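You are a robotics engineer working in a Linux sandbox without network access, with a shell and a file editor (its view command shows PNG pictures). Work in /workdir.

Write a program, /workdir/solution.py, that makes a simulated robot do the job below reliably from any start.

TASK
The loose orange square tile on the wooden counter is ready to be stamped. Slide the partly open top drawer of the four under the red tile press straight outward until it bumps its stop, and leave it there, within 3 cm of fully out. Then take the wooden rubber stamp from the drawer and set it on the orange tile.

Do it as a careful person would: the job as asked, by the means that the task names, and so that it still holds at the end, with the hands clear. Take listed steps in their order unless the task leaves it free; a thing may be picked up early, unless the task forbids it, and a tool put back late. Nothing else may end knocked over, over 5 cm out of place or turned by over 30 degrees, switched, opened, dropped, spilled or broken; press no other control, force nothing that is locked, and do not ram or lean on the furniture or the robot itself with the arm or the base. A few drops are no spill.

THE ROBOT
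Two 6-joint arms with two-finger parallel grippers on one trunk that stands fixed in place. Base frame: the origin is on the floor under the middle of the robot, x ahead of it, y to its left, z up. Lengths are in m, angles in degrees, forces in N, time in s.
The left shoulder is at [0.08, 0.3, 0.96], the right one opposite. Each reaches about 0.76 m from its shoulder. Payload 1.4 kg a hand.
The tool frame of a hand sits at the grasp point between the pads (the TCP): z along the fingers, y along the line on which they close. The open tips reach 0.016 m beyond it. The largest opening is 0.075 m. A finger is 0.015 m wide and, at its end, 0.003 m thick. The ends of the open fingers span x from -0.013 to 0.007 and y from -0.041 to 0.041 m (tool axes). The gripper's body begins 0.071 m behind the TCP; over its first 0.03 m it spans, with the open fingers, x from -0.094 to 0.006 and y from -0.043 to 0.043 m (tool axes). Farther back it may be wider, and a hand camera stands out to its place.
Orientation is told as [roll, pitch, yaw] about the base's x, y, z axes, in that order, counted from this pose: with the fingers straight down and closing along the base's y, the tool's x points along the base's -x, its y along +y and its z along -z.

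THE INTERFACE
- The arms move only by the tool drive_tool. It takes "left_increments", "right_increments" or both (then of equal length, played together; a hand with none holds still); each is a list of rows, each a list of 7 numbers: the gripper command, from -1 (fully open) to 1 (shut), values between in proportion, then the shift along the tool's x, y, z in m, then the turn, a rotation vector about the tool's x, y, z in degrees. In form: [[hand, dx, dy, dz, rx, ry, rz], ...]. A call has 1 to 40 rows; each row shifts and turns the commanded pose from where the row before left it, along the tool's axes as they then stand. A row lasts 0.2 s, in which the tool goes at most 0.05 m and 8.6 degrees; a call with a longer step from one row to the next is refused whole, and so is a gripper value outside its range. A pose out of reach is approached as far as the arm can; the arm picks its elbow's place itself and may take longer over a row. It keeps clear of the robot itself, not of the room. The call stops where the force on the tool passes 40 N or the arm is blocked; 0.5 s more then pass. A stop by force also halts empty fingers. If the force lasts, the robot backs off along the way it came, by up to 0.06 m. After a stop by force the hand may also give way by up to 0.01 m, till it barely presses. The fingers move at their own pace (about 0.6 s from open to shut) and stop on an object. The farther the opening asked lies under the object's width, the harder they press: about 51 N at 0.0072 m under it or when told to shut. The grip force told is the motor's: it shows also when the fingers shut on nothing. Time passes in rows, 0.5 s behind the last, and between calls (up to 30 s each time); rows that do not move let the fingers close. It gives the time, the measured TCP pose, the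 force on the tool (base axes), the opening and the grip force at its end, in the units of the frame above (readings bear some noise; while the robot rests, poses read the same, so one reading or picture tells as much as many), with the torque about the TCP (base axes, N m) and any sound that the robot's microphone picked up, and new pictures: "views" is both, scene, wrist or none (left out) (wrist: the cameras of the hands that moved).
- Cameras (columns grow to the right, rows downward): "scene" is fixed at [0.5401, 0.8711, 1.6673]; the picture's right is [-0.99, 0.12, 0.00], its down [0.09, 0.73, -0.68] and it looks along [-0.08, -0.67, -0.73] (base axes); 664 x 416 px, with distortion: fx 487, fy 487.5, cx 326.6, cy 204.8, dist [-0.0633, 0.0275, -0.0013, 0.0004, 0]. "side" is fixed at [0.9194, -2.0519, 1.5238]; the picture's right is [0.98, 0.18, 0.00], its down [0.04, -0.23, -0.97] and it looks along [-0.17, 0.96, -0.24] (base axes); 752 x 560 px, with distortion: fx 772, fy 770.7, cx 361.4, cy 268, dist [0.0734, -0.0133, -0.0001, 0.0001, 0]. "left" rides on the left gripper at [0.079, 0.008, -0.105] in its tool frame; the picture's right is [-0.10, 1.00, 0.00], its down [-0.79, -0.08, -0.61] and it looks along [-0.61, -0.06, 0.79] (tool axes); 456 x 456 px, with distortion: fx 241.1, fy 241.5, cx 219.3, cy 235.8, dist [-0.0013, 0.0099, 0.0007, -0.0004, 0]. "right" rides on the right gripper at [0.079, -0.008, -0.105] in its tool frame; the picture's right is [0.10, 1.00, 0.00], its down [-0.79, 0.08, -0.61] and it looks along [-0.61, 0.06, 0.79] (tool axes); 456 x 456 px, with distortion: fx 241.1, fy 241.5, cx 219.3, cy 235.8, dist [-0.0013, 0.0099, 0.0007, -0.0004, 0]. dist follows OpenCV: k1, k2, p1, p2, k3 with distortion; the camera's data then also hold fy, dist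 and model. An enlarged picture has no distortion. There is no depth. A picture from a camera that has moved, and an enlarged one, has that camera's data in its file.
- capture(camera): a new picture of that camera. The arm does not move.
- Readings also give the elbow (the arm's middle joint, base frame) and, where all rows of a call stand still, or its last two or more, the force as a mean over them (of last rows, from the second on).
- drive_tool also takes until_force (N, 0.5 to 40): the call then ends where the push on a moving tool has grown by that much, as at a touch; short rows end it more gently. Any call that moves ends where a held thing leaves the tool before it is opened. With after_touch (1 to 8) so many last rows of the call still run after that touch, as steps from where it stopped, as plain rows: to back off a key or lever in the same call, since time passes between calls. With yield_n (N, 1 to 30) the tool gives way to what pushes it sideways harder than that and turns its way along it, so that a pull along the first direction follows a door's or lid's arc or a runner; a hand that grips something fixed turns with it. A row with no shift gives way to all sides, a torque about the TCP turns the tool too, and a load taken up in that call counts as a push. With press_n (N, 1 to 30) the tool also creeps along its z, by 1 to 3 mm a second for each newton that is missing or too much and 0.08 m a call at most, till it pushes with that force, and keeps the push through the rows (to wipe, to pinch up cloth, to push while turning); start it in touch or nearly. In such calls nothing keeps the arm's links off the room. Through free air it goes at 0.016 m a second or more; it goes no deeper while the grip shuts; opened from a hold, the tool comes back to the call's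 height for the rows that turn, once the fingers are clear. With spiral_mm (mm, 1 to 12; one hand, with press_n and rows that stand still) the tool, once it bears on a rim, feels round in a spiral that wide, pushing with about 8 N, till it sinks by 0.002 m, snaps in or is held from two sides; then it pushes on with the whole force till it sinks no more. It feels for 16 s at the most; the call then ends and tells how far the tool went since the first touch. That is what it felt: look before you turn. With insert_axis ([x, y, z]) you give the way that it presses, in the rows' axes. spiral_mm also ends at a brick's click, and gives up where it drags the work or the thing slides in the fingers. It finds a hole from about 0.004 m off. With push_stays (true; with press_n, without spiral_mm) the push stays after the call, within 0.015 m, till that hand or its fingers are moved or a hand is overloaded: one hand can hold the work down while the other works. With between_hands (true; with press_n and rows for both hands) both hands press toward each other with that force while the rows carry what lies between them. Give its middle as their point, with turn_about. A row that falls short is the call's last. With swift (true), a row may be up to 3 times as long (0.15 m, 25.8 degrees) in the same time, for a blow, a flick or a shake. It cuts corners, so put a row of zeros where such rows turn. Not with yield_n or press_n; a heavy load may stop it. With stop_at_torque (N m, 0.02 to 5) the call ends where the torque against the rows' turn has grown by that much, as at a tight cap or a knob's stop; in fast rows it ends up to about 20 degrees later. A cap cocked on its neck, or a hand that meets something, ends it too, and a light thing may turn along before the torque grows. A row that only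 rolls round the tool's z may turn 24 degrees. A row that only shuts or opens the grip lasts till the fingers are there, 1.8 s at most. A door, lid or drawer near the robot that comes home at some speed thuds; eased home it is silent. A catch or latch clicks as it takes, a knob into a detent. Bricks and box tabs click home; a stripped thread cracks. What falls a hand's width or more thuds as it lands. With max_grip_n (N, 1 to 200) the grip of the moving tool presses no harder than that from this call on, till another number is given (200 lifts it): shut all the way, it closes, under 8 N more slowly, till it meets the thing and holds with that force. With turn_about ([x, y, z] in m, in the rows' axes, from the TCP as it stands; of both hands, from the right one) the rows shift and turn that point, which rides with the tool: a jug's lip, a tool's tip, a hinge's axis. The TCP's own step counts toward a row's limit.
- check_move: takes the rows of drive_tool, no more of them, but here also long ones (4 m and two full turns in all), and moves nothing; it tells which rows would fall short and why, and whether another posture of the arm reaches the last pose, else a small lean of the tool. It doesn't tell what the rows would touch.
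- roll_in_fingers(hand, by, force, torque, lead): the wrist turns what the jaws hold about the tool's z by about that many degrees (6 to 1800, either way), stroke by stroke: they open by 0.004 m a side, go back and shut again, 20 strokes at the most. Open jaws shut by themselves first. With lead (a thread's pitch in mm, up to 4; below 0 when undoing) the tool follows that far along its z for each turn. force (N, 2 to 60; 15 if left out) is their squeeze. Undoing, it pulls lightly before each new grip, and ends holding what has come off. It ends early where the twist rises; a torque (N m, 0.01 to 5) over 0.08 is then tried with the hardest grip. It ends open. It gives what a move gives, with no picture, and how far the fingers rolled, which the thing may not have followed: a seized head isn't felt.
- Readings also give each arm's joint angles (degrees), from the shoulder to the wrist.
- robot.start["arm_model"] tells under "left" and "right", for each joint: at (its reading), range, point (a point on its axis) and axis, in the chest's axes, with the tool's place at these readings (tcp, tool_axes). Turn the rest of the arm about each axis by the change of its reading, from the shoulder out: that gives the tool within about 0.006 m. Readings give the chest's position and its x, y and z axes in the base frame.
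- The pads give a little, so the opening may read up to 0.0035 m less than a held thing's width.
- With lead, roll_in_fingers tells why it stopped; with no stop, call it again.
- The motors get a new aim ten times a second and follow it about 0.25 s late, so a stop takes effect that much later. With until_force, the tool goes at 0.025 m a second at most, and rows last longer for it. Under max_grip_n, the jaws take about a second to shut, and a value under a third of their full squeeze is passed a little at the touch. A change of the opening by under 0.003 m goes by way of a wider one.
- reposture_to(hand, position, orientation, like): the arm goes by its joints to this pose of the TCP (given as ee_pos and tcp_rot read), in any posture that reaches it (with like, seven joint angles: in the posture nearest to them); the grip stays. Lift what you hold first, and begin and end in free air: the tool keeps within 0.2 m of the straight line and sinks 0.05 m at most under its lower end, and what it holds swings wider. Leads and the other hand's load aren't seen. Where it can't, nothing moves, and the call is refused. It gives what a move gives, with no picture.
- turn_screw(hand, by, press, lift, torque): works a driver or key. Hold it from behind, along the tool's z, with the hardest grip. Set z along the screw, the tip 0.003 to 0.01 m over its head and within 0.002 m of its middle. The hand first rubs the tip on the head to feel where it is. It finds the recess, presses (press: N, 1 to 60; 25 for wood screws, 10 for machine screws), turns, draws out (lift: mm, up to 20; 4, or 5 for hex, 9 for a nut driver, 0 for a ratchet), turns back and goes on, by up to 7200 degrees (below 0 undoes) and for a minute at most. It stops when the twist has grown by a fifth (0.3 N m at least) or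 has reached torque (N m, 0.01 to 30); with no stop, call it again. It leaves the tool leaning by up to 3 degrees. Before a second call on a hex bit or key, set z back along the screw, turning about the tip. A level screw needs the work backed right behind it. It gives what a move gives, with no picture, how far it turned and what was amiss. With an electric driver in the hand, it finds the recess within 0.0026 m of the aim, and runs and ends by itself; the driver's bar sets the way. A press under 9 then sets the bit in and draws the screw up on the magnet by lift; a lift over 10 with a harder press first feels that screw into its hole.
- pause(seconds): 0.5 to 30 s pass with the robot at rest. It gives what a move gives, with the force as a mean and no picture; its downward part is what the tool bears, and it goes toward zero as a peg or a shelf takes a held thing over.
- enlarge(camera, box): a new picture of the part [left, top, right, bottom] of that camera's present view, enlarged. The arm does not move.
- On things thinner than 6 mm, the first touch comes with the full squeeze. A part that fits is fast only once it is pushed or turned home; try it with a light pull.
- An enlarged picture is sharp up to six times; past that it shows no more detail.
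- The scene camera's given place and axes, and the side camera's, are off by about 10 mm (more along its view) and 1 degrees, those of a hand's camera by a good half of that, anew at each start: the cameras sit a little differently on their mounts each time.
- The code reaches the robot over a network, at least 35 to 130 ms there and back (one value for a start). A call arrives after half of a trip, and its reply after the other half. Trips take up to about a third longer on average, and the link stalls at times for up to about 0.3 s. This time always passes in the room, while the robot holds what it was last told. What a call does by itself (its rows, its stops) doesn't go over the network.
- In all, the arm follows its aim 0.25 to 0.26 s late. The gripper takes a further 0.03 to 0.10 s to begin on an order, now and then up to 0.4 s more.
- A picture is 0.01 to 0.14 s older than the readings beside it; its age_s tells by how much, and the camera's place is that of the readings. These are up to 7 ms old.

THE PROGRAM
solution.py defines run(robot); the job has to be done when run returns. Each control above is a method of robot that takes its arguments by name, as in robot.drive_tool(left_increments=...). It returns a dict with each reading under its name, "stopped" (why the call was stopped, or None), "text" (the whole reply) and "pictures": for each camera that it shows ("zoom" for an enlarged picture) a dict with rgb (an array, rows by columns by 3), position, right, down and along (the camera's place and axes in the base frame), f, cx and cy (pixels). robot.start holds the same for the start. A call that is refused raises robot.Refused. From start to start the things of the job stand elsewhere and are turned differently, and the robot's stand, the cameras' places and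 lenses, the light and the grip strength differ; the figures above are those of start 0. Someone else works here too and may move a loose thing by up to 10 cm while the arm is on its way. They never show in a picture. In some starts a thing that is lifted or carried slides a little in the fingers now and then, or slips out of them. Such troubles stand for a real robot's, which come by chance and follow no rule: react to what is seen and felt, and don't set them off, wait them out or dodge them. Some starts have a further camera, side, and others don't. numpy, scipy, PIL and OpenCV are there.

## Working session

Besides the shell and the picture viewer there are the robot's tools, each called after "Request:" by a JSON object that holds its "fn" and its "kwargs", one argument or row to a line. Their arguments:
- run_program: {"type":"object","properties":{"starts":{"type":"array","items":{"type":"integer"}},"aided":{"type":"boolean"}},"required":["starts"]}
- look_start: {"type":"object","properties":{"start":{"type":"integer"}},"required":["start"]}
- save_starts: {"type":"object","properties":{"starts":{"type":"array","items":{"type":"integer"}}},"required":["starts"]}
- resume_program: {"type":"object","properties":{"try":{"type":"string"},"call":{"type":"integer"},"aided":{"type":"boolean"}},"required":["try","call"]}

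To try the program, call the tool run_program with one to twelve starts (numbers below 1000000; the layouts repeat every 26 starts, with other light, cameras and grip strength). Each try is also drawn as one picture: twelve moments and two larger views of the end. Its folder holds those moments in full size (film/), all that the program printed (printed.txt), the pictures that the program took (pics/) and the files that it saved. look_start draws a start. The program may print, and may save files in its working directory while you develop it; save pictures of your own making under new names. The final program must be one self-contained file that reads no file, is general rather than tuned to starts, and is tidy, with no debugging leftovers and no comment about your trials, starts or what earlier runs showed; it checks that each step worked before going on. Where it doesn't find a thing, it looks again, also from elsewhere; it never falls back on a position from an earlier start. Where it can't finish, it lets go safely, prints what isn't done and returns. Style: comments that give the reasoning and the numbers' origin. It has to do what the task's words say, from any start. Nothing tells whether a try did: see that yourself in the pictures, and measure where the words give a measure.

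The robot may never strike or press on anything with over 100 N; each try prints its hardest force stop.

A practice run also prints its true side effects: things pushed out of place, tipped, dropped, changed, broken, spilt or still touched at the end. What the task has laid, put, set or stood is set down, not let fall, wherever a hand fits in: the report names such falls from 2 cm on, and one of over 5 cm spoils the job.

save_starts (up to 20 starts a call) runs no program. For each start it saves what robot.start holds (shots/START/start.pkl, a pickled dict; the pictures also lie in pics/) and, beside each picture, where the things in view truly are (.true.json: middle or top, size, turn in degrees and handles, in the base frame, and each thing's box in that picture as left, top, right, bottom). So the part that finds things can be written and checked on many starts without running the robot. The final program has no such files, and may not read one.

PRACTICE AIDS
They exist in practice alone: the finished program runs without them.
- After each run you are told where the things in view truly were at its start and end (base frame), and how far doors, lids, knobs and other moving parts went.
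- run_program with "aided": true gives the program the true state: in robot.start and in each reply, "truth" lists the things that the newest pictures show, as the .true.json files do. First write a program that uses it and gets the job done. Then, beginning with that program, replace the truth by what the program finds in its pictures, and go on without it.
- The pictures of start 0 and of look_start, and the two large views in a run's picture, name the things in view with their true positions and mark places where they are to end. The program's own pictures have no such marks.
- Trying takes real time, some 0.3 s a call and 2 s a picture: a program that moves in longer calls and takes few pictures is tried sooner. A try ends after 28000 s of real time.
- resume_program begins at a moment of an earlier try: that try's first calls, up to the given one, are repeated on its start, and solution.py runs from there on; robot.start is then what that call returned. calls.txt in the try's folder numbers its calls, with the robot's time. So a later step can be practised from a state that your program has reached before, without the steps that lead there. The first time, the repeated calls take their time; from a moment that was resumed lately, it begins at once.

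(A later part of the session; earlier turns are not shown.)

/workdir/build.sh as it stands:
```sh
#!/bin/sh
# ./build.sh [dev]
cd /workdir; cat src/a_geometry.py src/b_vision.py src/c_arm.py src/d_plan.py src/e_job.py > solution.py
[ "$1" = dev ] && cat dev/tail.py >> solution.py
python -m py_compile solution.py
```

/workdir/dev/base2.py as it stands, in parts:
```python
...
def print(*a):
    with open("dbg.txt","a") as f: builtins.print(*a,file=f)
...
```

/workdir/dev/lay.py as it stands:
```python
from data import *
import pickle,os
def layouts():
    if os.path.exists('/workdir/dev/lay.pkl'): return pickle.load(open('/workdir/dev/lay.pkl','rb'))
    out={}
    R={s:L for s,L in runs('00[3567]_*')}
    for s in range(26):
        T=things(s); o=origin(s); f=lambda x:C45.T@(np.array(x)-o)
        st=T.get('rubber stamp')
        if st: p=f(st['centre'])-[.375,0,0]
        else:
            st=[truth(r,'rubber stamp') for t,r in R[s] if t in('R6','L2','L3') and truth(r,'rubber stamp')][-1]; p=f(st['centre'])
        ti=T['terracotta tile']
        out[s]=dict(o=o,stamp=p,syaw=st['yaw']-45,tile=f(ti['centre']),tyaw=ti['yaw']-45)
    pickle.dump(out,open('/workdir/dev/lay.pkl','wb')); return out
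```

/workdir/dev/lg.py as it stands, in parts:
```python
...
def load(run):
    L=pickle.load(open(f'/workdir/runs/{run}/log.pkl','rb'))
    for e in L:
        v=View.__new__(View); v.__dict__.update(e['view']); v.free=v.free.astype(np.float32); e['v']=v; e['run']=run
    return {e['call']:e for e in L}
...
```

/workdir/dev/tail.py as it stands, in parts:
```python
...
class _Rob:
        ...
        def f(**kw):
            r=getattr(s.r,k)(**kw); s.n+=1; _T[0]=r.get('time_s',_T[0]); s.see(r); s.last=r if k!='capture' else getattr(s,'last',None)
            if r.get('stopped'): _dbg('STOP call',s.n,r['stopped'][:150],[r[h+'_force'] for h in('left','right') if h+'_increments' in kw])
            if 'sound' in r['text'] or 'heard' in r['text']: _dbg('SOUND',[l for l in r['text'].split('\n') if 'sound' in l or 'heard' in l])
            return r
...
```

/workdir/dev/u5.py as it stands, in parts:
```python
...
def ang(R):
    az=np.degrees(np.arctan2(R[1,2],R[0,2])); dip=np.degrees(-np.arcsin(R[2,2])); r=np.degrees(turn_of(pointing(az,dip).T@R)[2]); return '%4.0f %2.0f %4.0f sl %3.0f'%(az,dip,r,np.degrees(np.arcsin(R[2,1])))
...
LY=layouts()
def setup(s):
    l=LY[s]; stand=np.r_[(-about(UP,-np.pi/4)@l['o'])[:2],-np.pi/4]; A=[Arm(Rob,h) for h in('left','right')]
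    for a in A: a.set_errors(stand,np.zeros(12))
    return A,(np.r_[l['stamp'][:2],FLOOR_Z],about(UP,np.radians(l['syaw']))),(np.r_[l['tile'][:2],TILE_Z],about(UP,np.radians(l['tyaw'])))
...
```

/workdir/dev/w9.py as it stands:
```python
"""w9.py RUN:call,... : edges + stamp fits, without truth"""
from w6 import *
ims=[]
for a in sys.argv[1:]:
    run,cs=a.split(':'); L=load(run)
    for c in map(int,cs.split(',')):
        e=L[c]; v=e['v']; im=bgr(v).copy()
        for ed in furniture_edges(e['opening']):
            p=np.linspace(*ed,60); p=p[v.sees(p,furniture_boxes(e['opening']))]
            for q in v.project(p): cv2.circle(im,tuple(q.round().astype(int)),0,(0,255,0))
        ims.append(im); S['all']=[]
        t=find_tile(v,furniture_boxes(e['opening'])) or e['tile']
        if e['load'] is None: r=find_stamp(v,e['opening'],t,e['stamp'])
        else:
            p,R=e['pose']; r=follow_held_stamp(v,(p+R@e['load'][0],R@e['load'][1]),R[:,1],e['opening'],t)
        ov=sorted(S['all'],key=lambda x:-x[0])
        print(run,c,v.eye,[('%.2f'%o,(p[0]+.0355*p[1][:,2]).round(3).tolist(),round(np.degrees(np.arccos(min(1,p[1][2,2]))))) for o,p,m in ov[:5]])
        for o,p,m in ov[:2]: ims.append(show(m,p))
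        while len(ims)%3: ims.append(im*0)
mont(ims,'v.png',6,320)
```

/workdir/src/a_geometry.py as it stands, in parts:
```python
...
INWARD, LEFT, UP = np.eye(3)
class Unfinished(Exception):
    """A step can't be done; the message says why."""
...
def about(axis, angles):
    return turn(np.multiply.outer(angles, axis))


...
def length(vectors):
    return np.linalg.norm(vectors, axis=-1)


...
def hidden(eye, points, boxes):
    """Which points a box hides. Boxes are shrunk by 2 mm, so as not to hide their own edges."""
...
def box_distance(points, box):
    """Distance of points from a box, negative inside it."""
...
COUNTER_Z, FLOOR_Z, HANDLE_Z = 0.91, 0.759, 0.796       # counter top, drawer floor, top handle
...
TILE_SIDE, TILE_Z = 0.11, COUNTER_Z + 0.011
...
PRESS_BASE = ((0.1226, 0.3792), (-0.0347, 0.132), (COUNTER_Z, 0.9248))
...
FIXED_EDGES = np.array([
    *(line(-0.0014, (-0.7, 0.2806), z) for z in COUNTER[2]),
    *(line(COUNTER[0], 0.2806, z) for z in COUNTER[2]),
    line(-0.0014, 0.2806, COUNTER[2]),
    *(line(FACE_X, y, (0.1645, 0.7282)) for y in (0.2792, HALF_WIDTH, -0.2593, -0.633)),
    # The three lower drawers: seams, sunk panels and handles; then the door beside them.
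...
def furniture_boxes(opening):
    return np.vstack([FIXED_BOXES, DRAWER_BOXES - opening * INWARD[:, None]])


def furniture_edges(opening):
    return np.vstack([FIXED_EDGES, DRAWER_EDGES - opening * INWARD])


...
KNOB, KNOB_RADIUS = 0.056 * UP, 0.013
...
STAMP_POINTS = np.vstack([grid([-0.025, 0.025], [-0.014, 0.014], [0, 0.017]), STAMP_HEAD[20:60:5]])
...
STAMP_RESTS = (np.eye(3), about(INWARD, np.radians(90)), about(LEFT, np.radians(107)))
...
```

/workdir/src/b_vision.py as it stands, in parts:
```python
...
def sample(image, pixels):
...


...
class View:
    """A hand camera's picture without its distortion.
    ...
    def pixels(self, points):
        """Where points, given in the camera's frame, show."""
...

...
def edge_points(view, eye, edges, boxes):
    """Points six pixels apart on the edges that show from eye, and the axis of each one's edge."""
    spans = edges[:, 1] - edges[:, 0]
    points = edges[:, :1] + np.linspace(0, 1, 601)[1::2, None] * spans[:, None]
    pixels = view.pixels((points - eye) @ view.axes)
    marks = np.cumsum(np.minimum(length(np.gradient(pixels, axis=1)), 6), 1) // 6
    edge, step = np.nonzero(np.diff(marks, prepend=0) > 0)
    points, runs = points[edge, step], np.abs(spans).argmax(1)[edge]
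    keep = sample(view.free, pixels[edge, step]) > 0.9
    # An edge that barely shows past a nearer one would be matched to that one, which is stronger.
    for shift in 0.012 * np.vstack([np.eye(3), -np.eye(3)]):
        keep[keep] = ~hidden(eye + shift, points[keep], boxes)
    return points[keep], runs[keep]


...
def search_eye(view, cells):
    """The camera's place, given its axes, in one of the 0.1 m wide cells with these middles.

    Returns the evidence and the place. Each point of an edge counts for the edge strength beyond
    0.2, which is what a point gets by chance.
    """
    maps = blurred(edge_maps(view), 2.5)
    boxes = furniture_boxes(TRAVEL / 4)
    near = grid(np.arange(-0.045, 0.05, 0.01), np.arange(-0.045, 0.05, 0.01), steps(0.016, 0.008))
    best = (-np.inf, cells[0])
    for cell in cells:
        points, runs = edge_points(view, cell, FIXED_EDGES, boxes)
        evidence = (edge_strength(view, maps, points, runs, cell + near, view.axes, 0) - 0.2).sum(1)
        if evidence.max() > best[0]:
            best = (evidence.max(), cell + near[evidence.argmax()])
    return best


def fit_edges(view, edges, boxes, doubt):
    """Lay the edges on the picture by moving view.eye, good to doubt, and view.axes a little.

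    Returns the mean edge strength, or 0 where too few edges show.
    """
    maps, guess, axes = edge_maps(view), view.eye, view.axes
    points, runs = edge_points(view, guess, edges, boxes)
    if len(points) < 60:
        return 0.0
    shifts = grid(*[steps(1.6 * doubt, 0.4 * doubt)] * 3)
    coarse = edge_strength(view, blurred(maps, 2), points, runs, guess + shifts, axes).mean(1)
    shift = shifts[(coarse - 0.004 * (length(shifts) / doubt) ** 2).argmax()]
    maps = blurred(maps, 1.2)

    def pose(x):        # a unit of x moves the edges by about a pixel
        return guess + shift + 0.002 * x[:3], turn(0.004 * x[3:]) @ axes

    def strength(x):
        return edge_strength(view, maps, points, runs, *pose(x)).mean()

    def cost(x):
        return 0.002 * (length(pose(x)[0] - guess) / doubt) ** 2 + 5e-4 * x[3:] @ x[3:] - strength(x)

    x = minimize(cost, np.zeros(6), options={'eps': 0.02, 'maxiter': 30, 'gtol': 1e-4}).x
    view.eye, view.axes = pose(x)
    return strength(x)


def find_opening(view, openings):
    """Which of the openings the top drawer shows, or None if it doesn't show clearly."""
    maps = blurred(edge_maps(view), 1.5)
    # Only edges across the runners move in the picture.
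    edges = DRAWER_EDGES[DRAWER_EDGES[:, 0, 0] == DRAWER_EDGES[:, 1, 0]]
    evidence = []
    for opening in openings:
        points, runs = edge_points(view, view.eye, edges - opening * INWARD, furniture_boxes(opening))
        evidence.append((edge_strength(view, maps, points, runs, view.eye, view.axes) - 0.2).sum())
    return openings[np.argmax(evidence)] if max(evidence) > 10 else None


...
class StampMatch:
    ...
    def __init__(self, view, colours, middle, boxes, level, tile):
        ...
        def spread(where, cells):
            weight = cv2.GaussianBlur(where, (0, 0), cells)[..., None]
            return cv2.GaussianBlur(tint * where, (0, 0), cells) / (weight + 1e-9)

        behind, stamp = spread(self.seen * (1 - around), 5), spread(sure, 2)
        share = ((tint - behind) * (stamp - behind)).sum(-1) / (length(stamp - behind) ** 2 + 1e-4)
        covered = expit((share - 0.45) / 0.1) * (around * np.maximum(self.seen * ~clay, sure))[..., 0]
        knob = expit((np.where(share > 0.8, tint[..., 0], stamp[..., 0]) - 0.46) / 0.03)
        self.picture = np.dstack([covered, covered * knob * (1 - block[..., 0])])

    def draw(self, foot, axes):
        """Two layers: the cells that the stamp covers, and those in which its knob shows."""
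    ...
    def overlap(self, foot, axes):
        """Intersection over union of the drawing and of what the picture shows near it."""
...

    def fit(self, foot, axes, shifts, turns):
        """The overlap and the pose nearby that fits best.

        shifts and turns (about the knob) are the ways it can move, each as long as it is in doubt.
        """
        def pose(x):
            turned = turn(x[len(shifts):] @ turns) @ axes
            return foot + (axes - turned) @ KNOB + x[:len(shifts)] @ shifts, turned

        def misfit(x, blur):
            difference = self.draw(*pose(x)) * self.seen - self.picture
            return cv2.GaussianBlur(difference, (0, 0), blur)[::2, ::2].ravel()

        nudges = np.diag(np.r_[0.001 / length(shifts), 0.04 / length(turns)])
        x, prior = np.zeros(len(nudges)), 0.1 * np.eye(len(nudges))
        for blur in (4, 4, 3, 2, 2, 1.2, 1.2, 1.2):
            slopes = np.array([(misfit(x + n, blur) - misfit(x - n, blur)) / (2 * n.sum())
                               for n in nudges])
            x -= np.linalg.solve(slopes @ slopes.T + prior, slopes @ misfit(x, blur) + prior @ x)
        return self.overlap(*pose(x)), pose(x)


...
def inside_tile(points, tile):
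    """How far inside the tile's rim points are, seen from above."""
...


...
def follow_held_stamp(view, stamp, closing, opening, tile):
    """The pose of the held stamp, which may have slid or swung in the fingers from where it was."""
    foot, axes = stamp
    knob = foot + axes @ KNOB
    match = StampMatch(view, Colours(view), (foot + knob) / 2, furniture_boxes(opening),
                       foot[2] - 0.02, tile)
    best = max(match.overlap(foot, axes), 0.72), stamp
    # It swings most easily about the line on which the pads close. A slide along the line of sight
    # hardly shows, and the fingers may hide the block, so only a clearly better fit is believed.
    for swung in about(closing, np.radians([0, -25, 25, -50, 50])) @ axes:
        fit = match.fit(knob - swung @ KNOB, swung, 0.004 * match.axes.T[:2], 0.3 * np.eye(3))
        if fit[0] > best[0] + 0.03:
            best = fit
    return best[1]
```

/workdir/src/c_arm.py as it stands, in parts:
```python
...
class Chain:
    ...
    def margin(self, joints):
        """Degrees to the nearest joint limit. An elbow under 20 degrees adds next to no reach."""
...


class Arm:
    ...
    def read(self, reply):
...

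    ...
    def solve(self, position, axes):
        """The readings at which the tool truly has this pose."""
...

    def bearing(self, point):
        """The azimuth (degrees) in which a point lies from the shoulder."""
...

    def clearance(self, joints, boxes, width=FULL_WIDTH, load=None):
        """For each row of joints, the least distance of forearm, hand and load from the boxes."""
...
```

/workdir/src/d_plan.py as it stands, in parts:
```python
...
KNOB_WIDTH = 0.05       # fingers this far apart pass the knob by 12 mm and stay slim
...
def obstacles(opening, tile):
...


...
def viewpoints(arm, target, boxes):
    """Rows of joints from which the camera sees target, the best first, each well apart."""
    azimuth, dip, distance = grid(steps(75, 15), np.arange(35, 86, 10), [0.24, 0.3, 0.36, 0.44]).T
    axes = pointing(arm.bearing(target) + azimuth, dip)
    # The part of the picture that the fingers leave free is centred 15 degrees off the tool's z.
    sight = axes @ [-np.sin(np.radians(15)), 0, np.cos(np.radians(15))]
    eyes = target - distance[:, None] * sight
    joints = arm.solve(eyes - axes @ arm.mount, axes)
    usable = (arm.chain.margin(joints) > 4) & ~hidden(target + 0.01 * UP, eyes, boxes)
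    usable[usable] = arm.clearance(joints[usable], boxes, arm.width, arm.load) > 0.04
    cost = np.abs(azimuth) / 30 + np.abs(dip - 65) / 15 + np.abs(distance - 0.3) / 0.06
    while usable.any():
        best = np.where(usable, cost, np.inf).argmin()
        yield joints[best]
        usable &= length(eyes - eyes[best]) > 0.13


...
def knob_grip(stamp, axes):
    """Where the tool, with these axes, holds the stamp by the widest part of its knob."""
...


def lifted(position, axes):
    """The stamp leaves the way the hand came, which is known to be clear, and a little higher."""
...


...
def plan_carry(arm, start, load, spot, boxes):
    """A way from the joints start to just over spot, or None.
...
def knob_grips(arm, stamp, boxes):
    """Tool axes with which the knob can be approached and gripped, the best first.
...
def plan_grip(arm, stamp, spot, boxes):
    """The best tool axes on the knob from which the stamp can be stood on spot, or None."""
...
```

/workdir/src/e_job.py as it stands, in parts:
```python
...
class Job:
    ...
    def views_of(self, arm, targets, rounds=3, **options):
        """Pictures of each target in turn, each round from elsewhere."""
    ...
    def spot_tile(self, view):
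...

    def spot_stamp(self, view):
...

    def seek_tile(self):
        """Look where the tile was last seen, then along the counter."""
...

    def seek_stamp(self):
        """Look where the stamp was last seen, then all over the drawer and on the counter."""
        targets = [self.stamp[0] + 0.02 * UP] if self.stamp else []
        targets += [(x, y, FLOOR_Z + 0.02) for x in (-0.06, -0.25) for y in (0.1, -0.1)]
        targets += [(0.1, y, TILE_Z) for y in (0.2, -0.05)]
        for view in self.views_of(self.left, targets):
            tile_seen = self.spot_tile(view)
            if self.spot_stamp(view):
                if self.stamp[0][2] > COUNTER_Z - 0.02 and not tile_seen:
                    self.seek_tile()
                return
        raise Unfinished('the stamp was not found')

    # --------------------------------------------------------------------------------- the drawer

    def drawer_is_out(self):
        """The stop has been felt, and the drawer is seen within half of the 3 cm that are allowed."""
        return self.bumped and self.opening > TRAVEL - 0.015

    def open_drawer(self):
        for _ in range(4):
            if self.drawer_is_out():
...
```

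```bash
cd /workdir && python - <<'E'
p='src/b_vision.py'; s=open(p).read()
s=s.replace('''    """Points six pixels apart on the edges that show from eye, and the axis of each one's edge."""
''','''    """Points six pixels apart on the edges that show from eye, with each one's axis and edge."""
''')
s=s.replace('''    points, runs = points[edge, step], np.abs(spans).argmax(1)[edge]
    keep = sample(view.free, pixels[edge, step]) > 0.9
''','''    points, keep = points[edge, step], sample(view.free, pixels[edge, step]) > 0.9
''')
s=s.replace("    return points[keep], runs[keep]\n","    return points[keep], np.abs(spans).argmax(1)[edge[keep]], edge[keep]\n")
s=s.replace("points, runs = edge_points(view, cell, FIXED_EDGES, boxes)","points, runs, _ = edge_points(view, cell, FIXED_EDGES, boxes)")
s=s.replace('''    points, runs = edge_points(view, guess, edges, boxes)
    if len(points) < 60:
        return 0.0
''','''    points, runs, owners = edge_points(view, guess, edges, boxes)
    # An edge can be mistaken for the wood's grain, so the fewer show, the more the guess counts.
    shown = (np.bincount(owners) >= 4).sum()
    if shown < 6:
        return 0.0
    firmness = 0.05 / shown / doubt ** 2
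''')
s=s.replace("(coarse - 0.004 * (length(shifts) / doubt) ** 2)","(coarse - 2 * firmness * length(shifts) ** 2)")
s=s.replace("return 0.002 * (length(pose(x)[0] - guess) / doubt) ** 2 + 5e-4 * x[3:] @ x[3:] - strength(x)","return firmness * length(pose(x)[0] - guess) ** 2 + 5e-4 * x[3:] @ x[3:] - strength(x)")
s=s.replace('''        points, runs = edge_points(view, view.eye, edges - opening * INWARD, furniture_boxes(opening))
''','''        boxes = furniture_boxes(opening)
        points, runs, _ = edge_points(view, view.eye, edges - opening * INWARD, boxes)
''')
open(p,'w').write(s)
E
cat dev/u5.py
```

```text
import sys,time; sys.path.insert(0,'/workdir/dev')
from lay import layouts,start
exec(open('/workdir/solution.py').read().split('# ---- development hooks')[0])
np.set_printoptions(precision=3,suppress=True,linewidth=220)
def ang(R):
    az=np.degrees(np.arctan2(R[1,2],R[0,2])); dip=np.degrees(-np.arcsin(R[2,2])); r=np.degrees(turn_of(pointing(az,dip).T@R)[2]); return '%4.0f %2.0f %4.0f sl %3.0f'%(az,dip,r,np.degrees(np.arcsin(R[2,1])))
class Rob: start=start(0)
LY=layouts()
def setup(s):
    l=LY[s]; stand=np.r_[(-about(UP,-np.pi/4)@l['o'])[:2],-np.pi/4]; A=[Arm(Rob,h) for h in('left','right')]
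    for a in A: a.set_errors(stand,np.zeros(12))
    return A,(np.r_[l['stamp'][:2],FLOOR_Z],about(UP,np.radians(l['syaw']))),(np.r_[l['tile'][:2],TILE_Z],about(UP,np.radians(l['tyaw'])))
if __name__=='__main__':
  for s in LY:
    (L,R),stamp,tile=setup(s); t=time.time(); B=obstacles(.475,tile)
    pl=plan_pull(R,.1,obstacles(.1,tile)); ax=plan_grip(L,stamp,tile[0],B); txt='%2d pull %s %5.2f'%(s,ang(pl[0]),pl[1])
    if ax is not None:
        p=knob_grip(stamp,ax); q=L.solve(p,ax); load=(stamp[0]-p)@ax,ax.T@stamp[1]; path=plan_carry(L,L.solve(*lifted(p,ax)),load,tile[0],B); P=L.pose(path[-1]); P=(P[0]-HOVER*UP,P[1])
        txt+=' | grip %s gap %2.0f mg %2.0f rank %d | place %s gap %2.0f mg %2.0f path %d'%(ang(ax),1000*L.clearance(q[None],B,KNOB_WIDTH)[0],L.chain.margin(q),np.abs(knob_grips(L,stamp,B)-ax).sum((1,2)).argmin(),ang(P[1]),1000*L.clearance(L.solve(*P)[None],B,KNOB_WIDTH)[0],L.chain.margin(L.solve(*P)),len(path))
    print(txt,'%.1fs'%(time.time()-t))
```

```bash
cd /workdir && ./build.sh && cd dev && cat > u6.py <<'E'
from u5 import *
import pickle
e=[x for x in pickle.load(open('/workdir/runs/014_start117/log.pkl','rb')) if x['call']==42][0]
v=View.__new__(View); v.__dict__.update(e['view']); v.free=v.free.astype(np.float32)
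for s in LY:
    (L,R),stamp,tile=setup(s); B=obstacles(.475,tile)
    ax=plan_grip(L,stamp,tile[0],B)
    if ax is None: ax=plan_grip(L,stamp,tile[0]-[.008,-.008,0],B)
    txt='%2d %s'%(s,ang(ax))
    for back,up in ((.03,0),(.06,0),(.14,0),(.12,.06),(.08,.1),(.1,.14)):
        p=knob_grip(stamp,ax)-back*ax[:,2]+up*UP; q=L.solve(p,ax); v.eye,v.axes=p+ax@L.mount,ax@L.mount_axes
        n=(np.bincount(edge_points(v,v.eye,furniture_edges(.475),furniture_boxes(.475))[2])>=4).sum()
        txt+=' | %2d m%3.0f g%3.0f'%(n,L.chain.margin(q),1000*L.clearance(q[None],B,KNOB_WIDTH)[0])
    print(txt)
E
python u6.py
```

```text
 0  -11 30  -22 sl -19 |  8 m 19 g 37 |  9 m 25 g 52 | 17 m 31 g 92 | 22 m 18 g120 | 19 m -6 g 91 | 16 m -6 g130
 1    2 35    0 sl   0 |  8 m 30 g 47 | 11 m 29 g 64 | 19 m 14 g100 | 20 m -6 g131 | 20 m -6 g106 | 20 m -6 g144
 2  -16 45  165 sl  11 |  3 m  6 g 21 |  4 m  8 g 29 |  6 m 15 g 71 | 12 m 13 g 68 | 15 m -6 g 57 | 15 m -6 g100
 3  -16 40    0 sl   0 | 12 m 17 g 50 | 12 m 19 g 28 | 15 m 16 g 24 | 15 m -6 g 68 | 17 m -6 g 83 | 20 m -6 g120
 4  -31 45  142 sl  25 |  4 m  7 g 18 |  5 m  8 g 28 |  7 m 12 g 73 |  8 m 11 g 72 | 10 m  9 g 63 | 12 m  7 g114
 5  -15 35   -0 sl   0 |  8 m 41 g 47 | 10 m 40 g 64 | 13 m 36 g 60 | 18 m 37 g 97 | 18 m 36 g132 | 20 m 21 g156
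 6  -52 45   -0 sl   0 |  8 m 44 g 45 |  8 m 51 g 66 | 14 m 65 g 92 | 14 m 52 g117 | 11 m 38 g107 | 14 m 27 g148
 7   -5 50   -0 sl   0 | 11 m 52 g 39 | 12 m 50 g 49 | 20 m 33 g 90 | 20 m 24 g131 | 20 m 24 g140 | 25 m  9 g193
 8  -35 45  142 sl  25 |  5 m  4 g 33 |  6 m  6 g 42 |  7 m  9 g 83 |  9 m  8 g 80 | 10 m  6 g 69 | 13 m  7 g119
 9  -37 45    0 sl   0 |  7 m 58 g 38 |  7 m 61 g 38 | 17 m 58 g 76 | 20 m 52 g123 | 18 m 48 g137 | 20 m 36 g186
10    4 45   -0 sl   0 | 10 m 19 g 36 |  9 m 13 g 47 | 15 m -9 g 75 | 16 m-12 g105 | 16 m-10 g115 | 18 m-17 g152
11   24 40   -0 sl  -0 |  8 m 16 g 30 |  8 m 12 g 43 | 10 m-12 g 89 | 17 m-21 g123 | 17 m-16 g130 | 17 m-35 g169
12   -1 45    0 sl   0 | 10 m 15 g 47 | 12 m 13 g 57 | 19 m -6 g 86 | 19 m -6 g112 | 18 m -6 g119 | 22 m -9 g151
13    2 40  180 sl   0 |  4 m 11 g 45 |  7 m 12 g 64 |  7 m -6 g 99 |  9 m -6 g102 | 10 m -6 g 81 | 13 m -6 g118
14    6 50    0 sl   0 |  9 m 14 g 49 | 10 m 11 g 77 | 17 m -6 g128 | 18 m -6 g143 | 16 m -6 g123 | 21 m -9 g159
15   -3 30    0 sl   0 |  8 m 26 g 32 |  9 m 31 g 42 | 17 m 32 g 56 | 21 m 22 g 86 | 21 m  8 g 82 | 21 m -6 g124
16  -49 35   -0 sl  -0 | 10 m 67 g 47 | 10 m 66 g 49 | 18 m 61 g 35 | 23 m 63 g 85 | 18 m 65 g110 | 20 m 64 g154
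17    3 45  173 sl   5 |  3 m 11 g 33 |  3 m 14 g 43 |  7 m 10 g 96 |  7 m -6 g 97 | 10 m -6 g 83 | 17 m -6 g128
18  -57 45    0 sl   0 |  8 m 59 g 38 |  8 m 65 g 34 | 14 m 76 g 76 | 15 m 65 g103 | 16 m 54 g101 | 15 m 46 g135
19    4 40 -180 sl   0 |  7 m 22 g 45 |  7 m 27 g 56 |  8 m  9 g 71 |  8 m  2 g103 |  9 m  5 g 99 | 11 m-15 g143
20   19 40  180 sl   0 |  5 m 29 g 26 |  5 m 25 g 36 |  8 m  2 g 86 |  9 m -5 g 83 | 10 m -0 g 69 | 10 m-20 g115
21   17 40    0 sl   0 |  8 m 19 g 28 |  8 m 11 g 40 |  9 m-21 g 33 | 12 m-24 g 76 | 15 m-22 g105 | 17 m-29 g130
22   -3 35   -0 sl  -0 |  8 m 16 g 47 | 13 m 17 g 64 | 19 m  6 g 95 | 25 m -6 g124 | 22 m -6 g 98 | 22 m -6 g133
23    4 50  180 sl   0 |  5 m 17 g 29 |  5 m 20 g 38 |  5 m 11 g 86 |  7 m -0 g 87 |  9 m -1 g 74 | 12 m-13 g117
24   -8 40  180 sl   0 |  4 m  9 g 45 |  7 m 10 g 64 |  9 m -6 g 66 |  8 m -6 g 94 | 10 m -6 g 91 | 13 m -6 g128
25  -48 25  -38 sl -33 |  8 m 34 g 33 |  8 m 48 g 46 | 10 m 66 g 57 |  8 m 64 g 94 | 11 m 48 g108 | 16 m 48 g138
```

```bash
cd /workdir && python - <<'E'
p='src/b_vision.py'; s=open(p).read()
s=s.replace('''        self.picture = np.dstack([covered, covered * knob * (1 - block[..., 0])])
''','''        self.block = (block * self.seen)[..., 0]
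        self.picture = np.dstack([covered, covered * knob * (1 - self.block)])
''')
s=s.replace('''    def fit(self, foot, axes, shifts, turns):
''','''    def block_area(self, foot, axes):
        """The area of the drawn block that shows the block's colour."""
        drawn = self.draw(foot, axes)
        return ((drawn[..., 0] - drawn[..., 1]) * self.block).sum() * self.CELL ** 2

    def fit(self, foot, axes, shifts, turns):
''')
old=s[s.index("    best = max(match.overlap(foot, axes), 0.72), stamp"):]
new='''    best = max(match.overlap(foot, axes), 0.72), stamp
    least_area = max(match.block_area(foot, axes), 2e-4)
    # It can swing about the line on which the pads close. The round knob alone fits at any swing,
    # so a new pose is believed only if it fits clearly better and the block is seen in it.
    for swung in about(closing, np.radians([0, -25, 25, -50, 50])) @ axes:
        fit = match.fit(knob - swung @ KNOB, swung, 0.004 * match.axes.T[:2], 0.3 * closing[None])
        if fit[0] > best[0] + 0.03 and match.block_area(*fit[1]) > least_area:
            best = fit
    return best[1]
'''
s=s.replace(old,new); open(p,'w').write(s)

p='src/d_plan.py'; s=open(p).read()
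s=s.replace('''    cost = np.abs(azimuth) / 30 + np.abs(dip - 65) / 15 + np.abs(distance - 0.3) / 0.06
''','''    cost = np.abs(azimuth) / 30 + np.abs(dip - 65) / 15 + np.abs(distance - 0.3) / 0.06
    # The stamp's knob can't be told from the press behind it.
    knob = target + 0.035 * UP
    cost += 3 * hidden(knob, 2 * knob - eyes, np.add([PRESS_BASE], [-0.015, 0.015]))
''')
open(p,'w').write(s)

p='src/e_job.py'; s=open(p).read()
old=s[s.index("    def seek_stamp(self):"):s.index("    # --------------------------------------------------------------------------------- the drawer")]
new='''    def confirm_stamp(self):
        """Look from one place after another till a view agrees with the stamp's last pose."""
        for view in self.views_of(self.left, [self.stamp[0] + 0.02 * UP]):
            foot, axes = self.stamp
            tile_seen = self.spot_tile(view)
            if (self.spot_stamp(view) and length(self.stamp[0] - foot) < 0.025
                    and self.stamp[1][:, 2] @ axes[:, 2] > 0.9):
                if foot[2] > COUNTER_Z - 0.02 and not tile_seen:
                    self.seek_tile()
                return True
        return False

    def seek_stamp(self):
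        """Look where the stamp was last seen, then all over the drawer and on the counter."""
        if self.stamp and self.confirm_stamp():
            return
        targets = [(x, y, FLOOR_Z + 0.02) for x in (-0.06, -0.25) for y in (0.1, -0.1)]
        targets += [(0.1, y, TILE_Z) for y in (0.2, -0.05)]
        if not any(self.spot_stamp(view) for view in self.views_of(self.left, targets)):
            raise Unfinished('the stamp was not found')
        self.confirm_stamp()

'''
s=s.replace(old,new); open(p,'w').write(s)
E
./build.sh && cd dev && cat > u7.py <<'E'
from u5 import *
for s in LY:
    (L,R),stamp,tile=setup(s); B=obstacles(.475,tile); txt='%2d %s'%(s,tile[0][:2])
    t=tile[0]+.02*UP; knob=t+.035*UP
    for i,q in zip(range(3),viewpoints(L,t,B)):
        p,ax=L.pose(q); eye=p+ax@L.mount
        txt+=' | %s d %.2f press %d'%(ang(ax)[:8],length(eye-t),hidden(knob,(2*knob-eye)[None],np.add([PRESS_BASE],[-.015,.015]))[0])
    print(txt)
E
python u7.py; python w9.py 014_start117:56,60 014_start124:51,55 014_start111:46,50 2>&1 | cut -c1-200
```

```text
 0 [0.151 0.227] |  -34 55  d 0.30 press 0 |   -4 45  d 0.30 press 0 |  -19 45  d 0.44 press 0
 1 [0.112 0.229] |  -36 55  d 0.30 press 0 |   -6 45  d 0.30 press 0 |  -21 45  d 0.44 press 0
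 2 [0.051 0.143] |  -70 55  d 0.30 press 0 | -100 45  d 0.30 press 0 |  -70 45  d 0.44 press 0
 3 [0.121 0.213] |   -8 45  d 0.30 press 0 |  -23 45  d 0.44 press 0 |  -38 45  d 0.30 press 1
 4 [0.1   0.211] |  -28 55  d 0.30 press 0 |    2 35  d 0.30 press 0 |  -88 45  d 0.24 press 0
 5 [0.158 0.216] |  -34 55  d 0.30 press 0 |   -4 45  d 0.30 press 0 |  -19 45  d 0.44 press 0
 6 [0.123 0.228] |  -36 55  d 0.30 press 0 |   -6 45  d 0.30 press 0 |  -21 45  d 0.44 press 0
 7 [0.144 0.211] |  -21 55  d 0.30 press 0 |    9 35  d 0.30 press 0 |  -21 45  d 0.44 press 0
 8 [0.174 0.223] |  -22 45  d 0.30 press 0 |  -22 45  d 0.44 press 0 |  -52 45  d 0.30 press 1
 9 [0.088 0.199] |  -14 45  d 0.30 press 0 |  -89 35  d 0.30 press 0 |  -44 55  d 0.30 press 1
10 [0.106 0.224] |  -33 55  d 0.30 press 0 |  -93 35  d 0.30 press 0 |   -3 35  d 0.30 press 0
11 [0.19  0.212] |  -18 45  d 0.30 press 0 |   12 35  d 0.30 press 0 |  -18 45  d 0.44 press 0
12 [0.052 0.169] |  -82 45  d 0.30 press 0 |  -52 45  d 0.30 press 1 |  -22 45  d 0.30 press 1
13 [0.055 0.213] |  -31 55  d 0.30 press 0 |  -76 55  d 0.30 press 0 |   -1 45  d 0.30 press 0
14 [0.114 0.227] |  -33 55  d 0.30 press 0 |   -3 45  d 0.30 press 0 |  -18 45  d 0.44 press 0
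15 [0.147 0.225] |  -24 45  d 0.30 press 0 |  -24 45  d 0.44 press 0 |  -54 45  d 0.30 press 1
16 [0.141 0.22 ] |  -35 55  d 0.30 press 0 |   -5 45  d 0.30 press 0 |  -20 45  d 0.44 press 0
17 [0.058 0.216] |  -38 55  d 0.30 press 0 |   -8 45  d 0.30 press 0 |  -83 45  d 0.30 press 0
18 [0.067 0.204] |  -23 55  d 0.30 press 0 |  -83 45  d 0.30 press 0 |    7 35  d 0.30 press 0
19 [0.132 0.238] |  -42 55  d 0.30 press 0 |  -12 45  d 0.30 press 0 |  -27 45  d 0.44 press 0
20 [0.065 0.159] |  -75 55  d 0.30 press 0 |   -0 35  d 0.30 press 0 |  -30 55  d 0.30 press 1
21 [0.13 0.23] |  -21 45  d 0.30 press 0 |  -21 45  d 0.44 press 0 |  -51 45  d 0.30 press 1
22 [0.045 0.083] |  -70 45  d 0.30 press 0 | -100 35  d 0.30 press 0 |  -70 45  d 0.44 press 0
23 [0.062 0.224] |  -33 55  d 0.30 press 0 |  -78 55  d 0.30 press 0 |   -3 45  d 0.30 press 0
24 [0.051 0.181] |  -71 55  d 0.30 press 0 | -101 35  d 0.30 press 0 |  -71 45  d 0.44 press 0
25 [0.073 0.231] |  -28 45  d 0.30 press 0 |  -88 35  d 0.30 press 0 |    2 35  d 0.30 press 0
014_start117 56 [-0.051  0.057  0.962] [('0.83', [-0.042, 0.068, 0.808], 7), ('0.83', [-0.042, 0.068, 0.808], 7), ('0.83', [-0.042, 0.068, 0.808], 8), ('0.80', [-0.037, 0.068, 0.808], 15), ('0.80', [-
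014_start117 60 [-0.004  0.235  1.126] [('0.84', [0.056, 0.218, 0.984], 19), ('0.84', [0.05, 0.215, 0.983], 3), ('0.84', [0.056, 0.218, 0.984], 18), ('0.84', [0.05, 0.215, 0.983], 3), ('0.52', [0.031,
014_start124 51 [-0.052  0.121  0.98 ] [('0.95', [-0.019, 0.134, 0.826], 2), ('0.95', [-0.019, 0.134, 0.826], 2), ('0.95', [-0.019, 0.134, 0.826], 2), ('0.95', [-0.019, 0.134, 0.826], 2), ('0.95', [-0
014_start124 55 [0.021 0.148 1.136] [('0.92', [0.054, 0.16, 0.983], 5), ('0.92', [0.054, 0.16, 0.983], 5), ('0.92', [0.054, 0.16, 0.983], 5), ('0.91', [0.054, 0.16, 0.983], 5), ('0.84', [0.057, 0.16, 
Traceback (most recent call last):
  File "/workdir/dev/w9.py", line 7, in <module>
    e=L[c]; v=e['v']; im=bgr(v).copy()
      ~^^^
KeyError: 46
```

```bash
cd /workdir/dev && cat > u8.py <<'E'
from u5 import *
import pickle
def cases(seed,n=2):
    rng=np.random.default_rng(seed)
    for s in LY:
        (L,R),stamp,tile=setup(s); B=obstacles(.475,tile)
        ax=plan_grip(L,stamp,tile[0],B)
        if ax is None: continue
        p=knob_grip(stamp,ax); load=(stamp[0]-p)@ax,ax.T@stamp[1]; path=plan_carry(L,L.solve(*lifted(p,ax)),load,tile[0],B)
        for k in range(n):
            while True:
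                P,A=L.pose(path[rng.integers(len(path))]); f=P+A@load[0]
                mid=f[:2]+rng.normal(0,.03,2); lev=COUNTER_Z if f[0]>0 and f[2]>.9 else FLOOR_Z
                if lev==COUNTER_Z and inside_tile(np.r_[mid,0],tile)>-.01: lev=TILE_Z
                rest=STAMP_RESTS[1 if rng.random()<.8 else 2]; axes=about(UP,rng.uniform(0,7))@rest
                foot=np.r_[mid,0]-.035*axes[:,2]; foot[2]=lev-(STAMP_POINTS@axes[2]).min()
                pts=STAMP_POINTS@axes.T+foot
                if min(box_distance(pts+.002*UP,b).min() for b in B[:-1])>0 and (lev==FLOOR_Z or (0<mid[0] and mid[1]<.28)) and mid[1]<(.2 if lev==FLOOR_Z else 1): break
            yield s,(foot,axes)
if __name__=='__main__':
  out=[]
  for s,st in cases(int(sys.argv[1])):
    (L,R),_,tile=setup(s); B=obstacles(.475,tile); t=time.time()
    ax=plan_grip(L,st,tile[0],B); k=st[1][:,2]
    print(s,(st[0]+st[1]@KNOB).round(2),'knob az %4.0f'%((np.degrees(np.arctan2(k[1],k[0]))-L.bearing(st[0])+180)%360-180),'grips',len(knob_grips(L,st,B)),None if ax is None else ang(ax),'%.0fs'%(time.time()-t),flush=True); out.append((s,st,ax))
  pickle.dump(out,open(f'lying{sys.argv[1]}.pkl','wb'))
E
(OMP_NUM_THREADS=1 python u8.py 1 > o1.txt & OMP_NUM_THREADS=1 python u8.py 2 > o2.txt; wait); cat o1.txt o2.txt | grep -c None; cat o1.txt o2.txt | wc -l;  cat o1.txt o2.txt | grep None | sort -k7 | head -60
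```

```text
78
104
17 [-0.08  0.04  0.77] knob az    0 grips 0 None 0s
9 [-0.12  0.04  0.77] knob az    4 grips 0 None 0s
12 [-0.06  0.1   0.77] knob az    7 grips 0 None 0s
25 [-0.08  0.11  0.77] knob az   -2 grips 0 None 0s
7 [-0.18  0.15  0.77] knob az   -3 grips 0 None 0s
13 [0.02 0.15 0.94] knob az   -7 grips 0 None 0s
22 [-0.05  0.02  0.77] knob az   13 grips 0 None 0s
10 [0.1  0.21 0.94] knob az   22 grips 0 None 0s
12 [-0.12  0.15  0.77] knob az   30 grips 0 None 0s
22 [-0.11  0.06  0.77] knob az   30 grips 0 None 0s
21 [-0.18  0.12  0.77] knob az   32 grips 0 None 0s
13 [-0.06  0.06  0.77] knob az   38 grips 0 None 0s
5 [-0.06  0.01  0.77] knob az   43 grips 0 None 0s
14 [0.13 0.15 0.94] knob az   45 grips 0 None 0s
11 [-0.07  0.18  0.77] knob az   56 grips 0 None 0s
19 [-0.03  0.07  0.77] knob az   56 grips 0 None 0s
18 [-0.02  0.04  0.77] knob az   59 grips 0 None 0s
24 [-0.06  0.09  0.77] knob az   72 grips 0 None 0s
17 [0.09 0.2  0.94] knob az   74 grips 0 None 0s
15 [-0.03  0.11  0.77] knob az   77 grips 0 None 0s
22 [0.   0.06 0.77] knob az   79 grips 0 None 0s
10 [0.1  0.21 0.94] knob az   80 grips 0 None 0s
20 [-0.01  0.15  0.77] knob az   80 grips 0 None 0s
19 [0.1  0.18 0.92] knob az   81 grips 0 None 0s
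8 [-0.09  0.06  0.77] knob az   81 grips 0 None 1s
15 [-0.04  0.09  0.77] knob az   83 grips 0 None 0s
8 [0.04 0.18 0.92] knob az   84 grips 0 None 1s
12 [-0.11  0.19  0.77] knob az   85 grips 0 None 1s
0 [-0.01 -0.01  0.77] knob az   87 grips 0 None 0s
25 [0.02 0.17 0.77] knob az   89 grips 0 None 0s
18 [-0.08  0.11  0.77] knob az   91 grips 0 None 1s
22 [-0.05  0.07  0.77] knob az   92 grips 0 None 0s
3 [-0.19  0.12  0.77] knob az   92 grips 0 None 1s
8 [0.05 0.15 0.92] knob az  -14 grips 0 None 0s
5 [-0.05  0.13  0.77] knob az  -20 grips 0 None 0s
2 [-0.1   0.05  0.77] knob az  -22 grips 0 None 0s
3 [-0.22  0.04  0.77] knob az  -22 grips 0 None 0s
4 [-0.07  0.07  0.77] knob az  -23 grips 0 None 0s
15 [0.07 0.14 0.92] knob az  -26 grips 0 None 0s
20 [-0.05  0.11  0.77] knob az  -30 grips 0 None 0s
4 [-0.04  0.04  0.77] knob az  -31 grips 0 None 0s
1 [-0.    0.07  0.77] knob az  -32 grips 0 None 0s
19 [-0.02  0.08  0.77] knob az  -36 grips 0 None 0s
14 [-0.02  0.1   0.77] knob az  -41 grips 0 None 0s
16 [0.06 0.15 0.92] knob az  -41 grips 0 None 0s
7 [0.08 0.16 0.94] knob az  -41 grips 0 None 0s
18 [-0.09  0.04  0.77] knob az  -48 grips 0 None 0s
3 [-0.13  0.1   0.77] knob az  -48 grips 0 None 0s
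7 [0.03 0.16 0.92] knob az  -48 grips 0 None 0s
14 [-0.12  0.06  0.77] knob az  -50 grips 0 None 0s
25 [-0.09  0.03  0.77] knob az  -50 grips 0 None 0s
8 [-0.08  0.06  0.77] knob az  -57 grips 0 None 0s
13 [-0.09  0.06  0.77] knob az  -65 grips 0 None 0s
6 [-0.09  0.03  0.77] knob az  -66 grips 0 None 0s
19 [-0.02  0.03  0.77] knob az  -75 grips 0 None 0s
4 [-0.11  0.07  0.77] knob az  -92 grips 0 None 1s
6 [-0.12 -0.03  0.77] knob az  -95 grips 0 None 1s
15 [0.04 0.24 0.92] knob az  105 grips 2 None 1s
23 [-0.02  0.15  0.77] knob az  121 grips 0 None 1s
17 [-0.03  0.1   0.77] knob az  125 grips 0 None 2s
```

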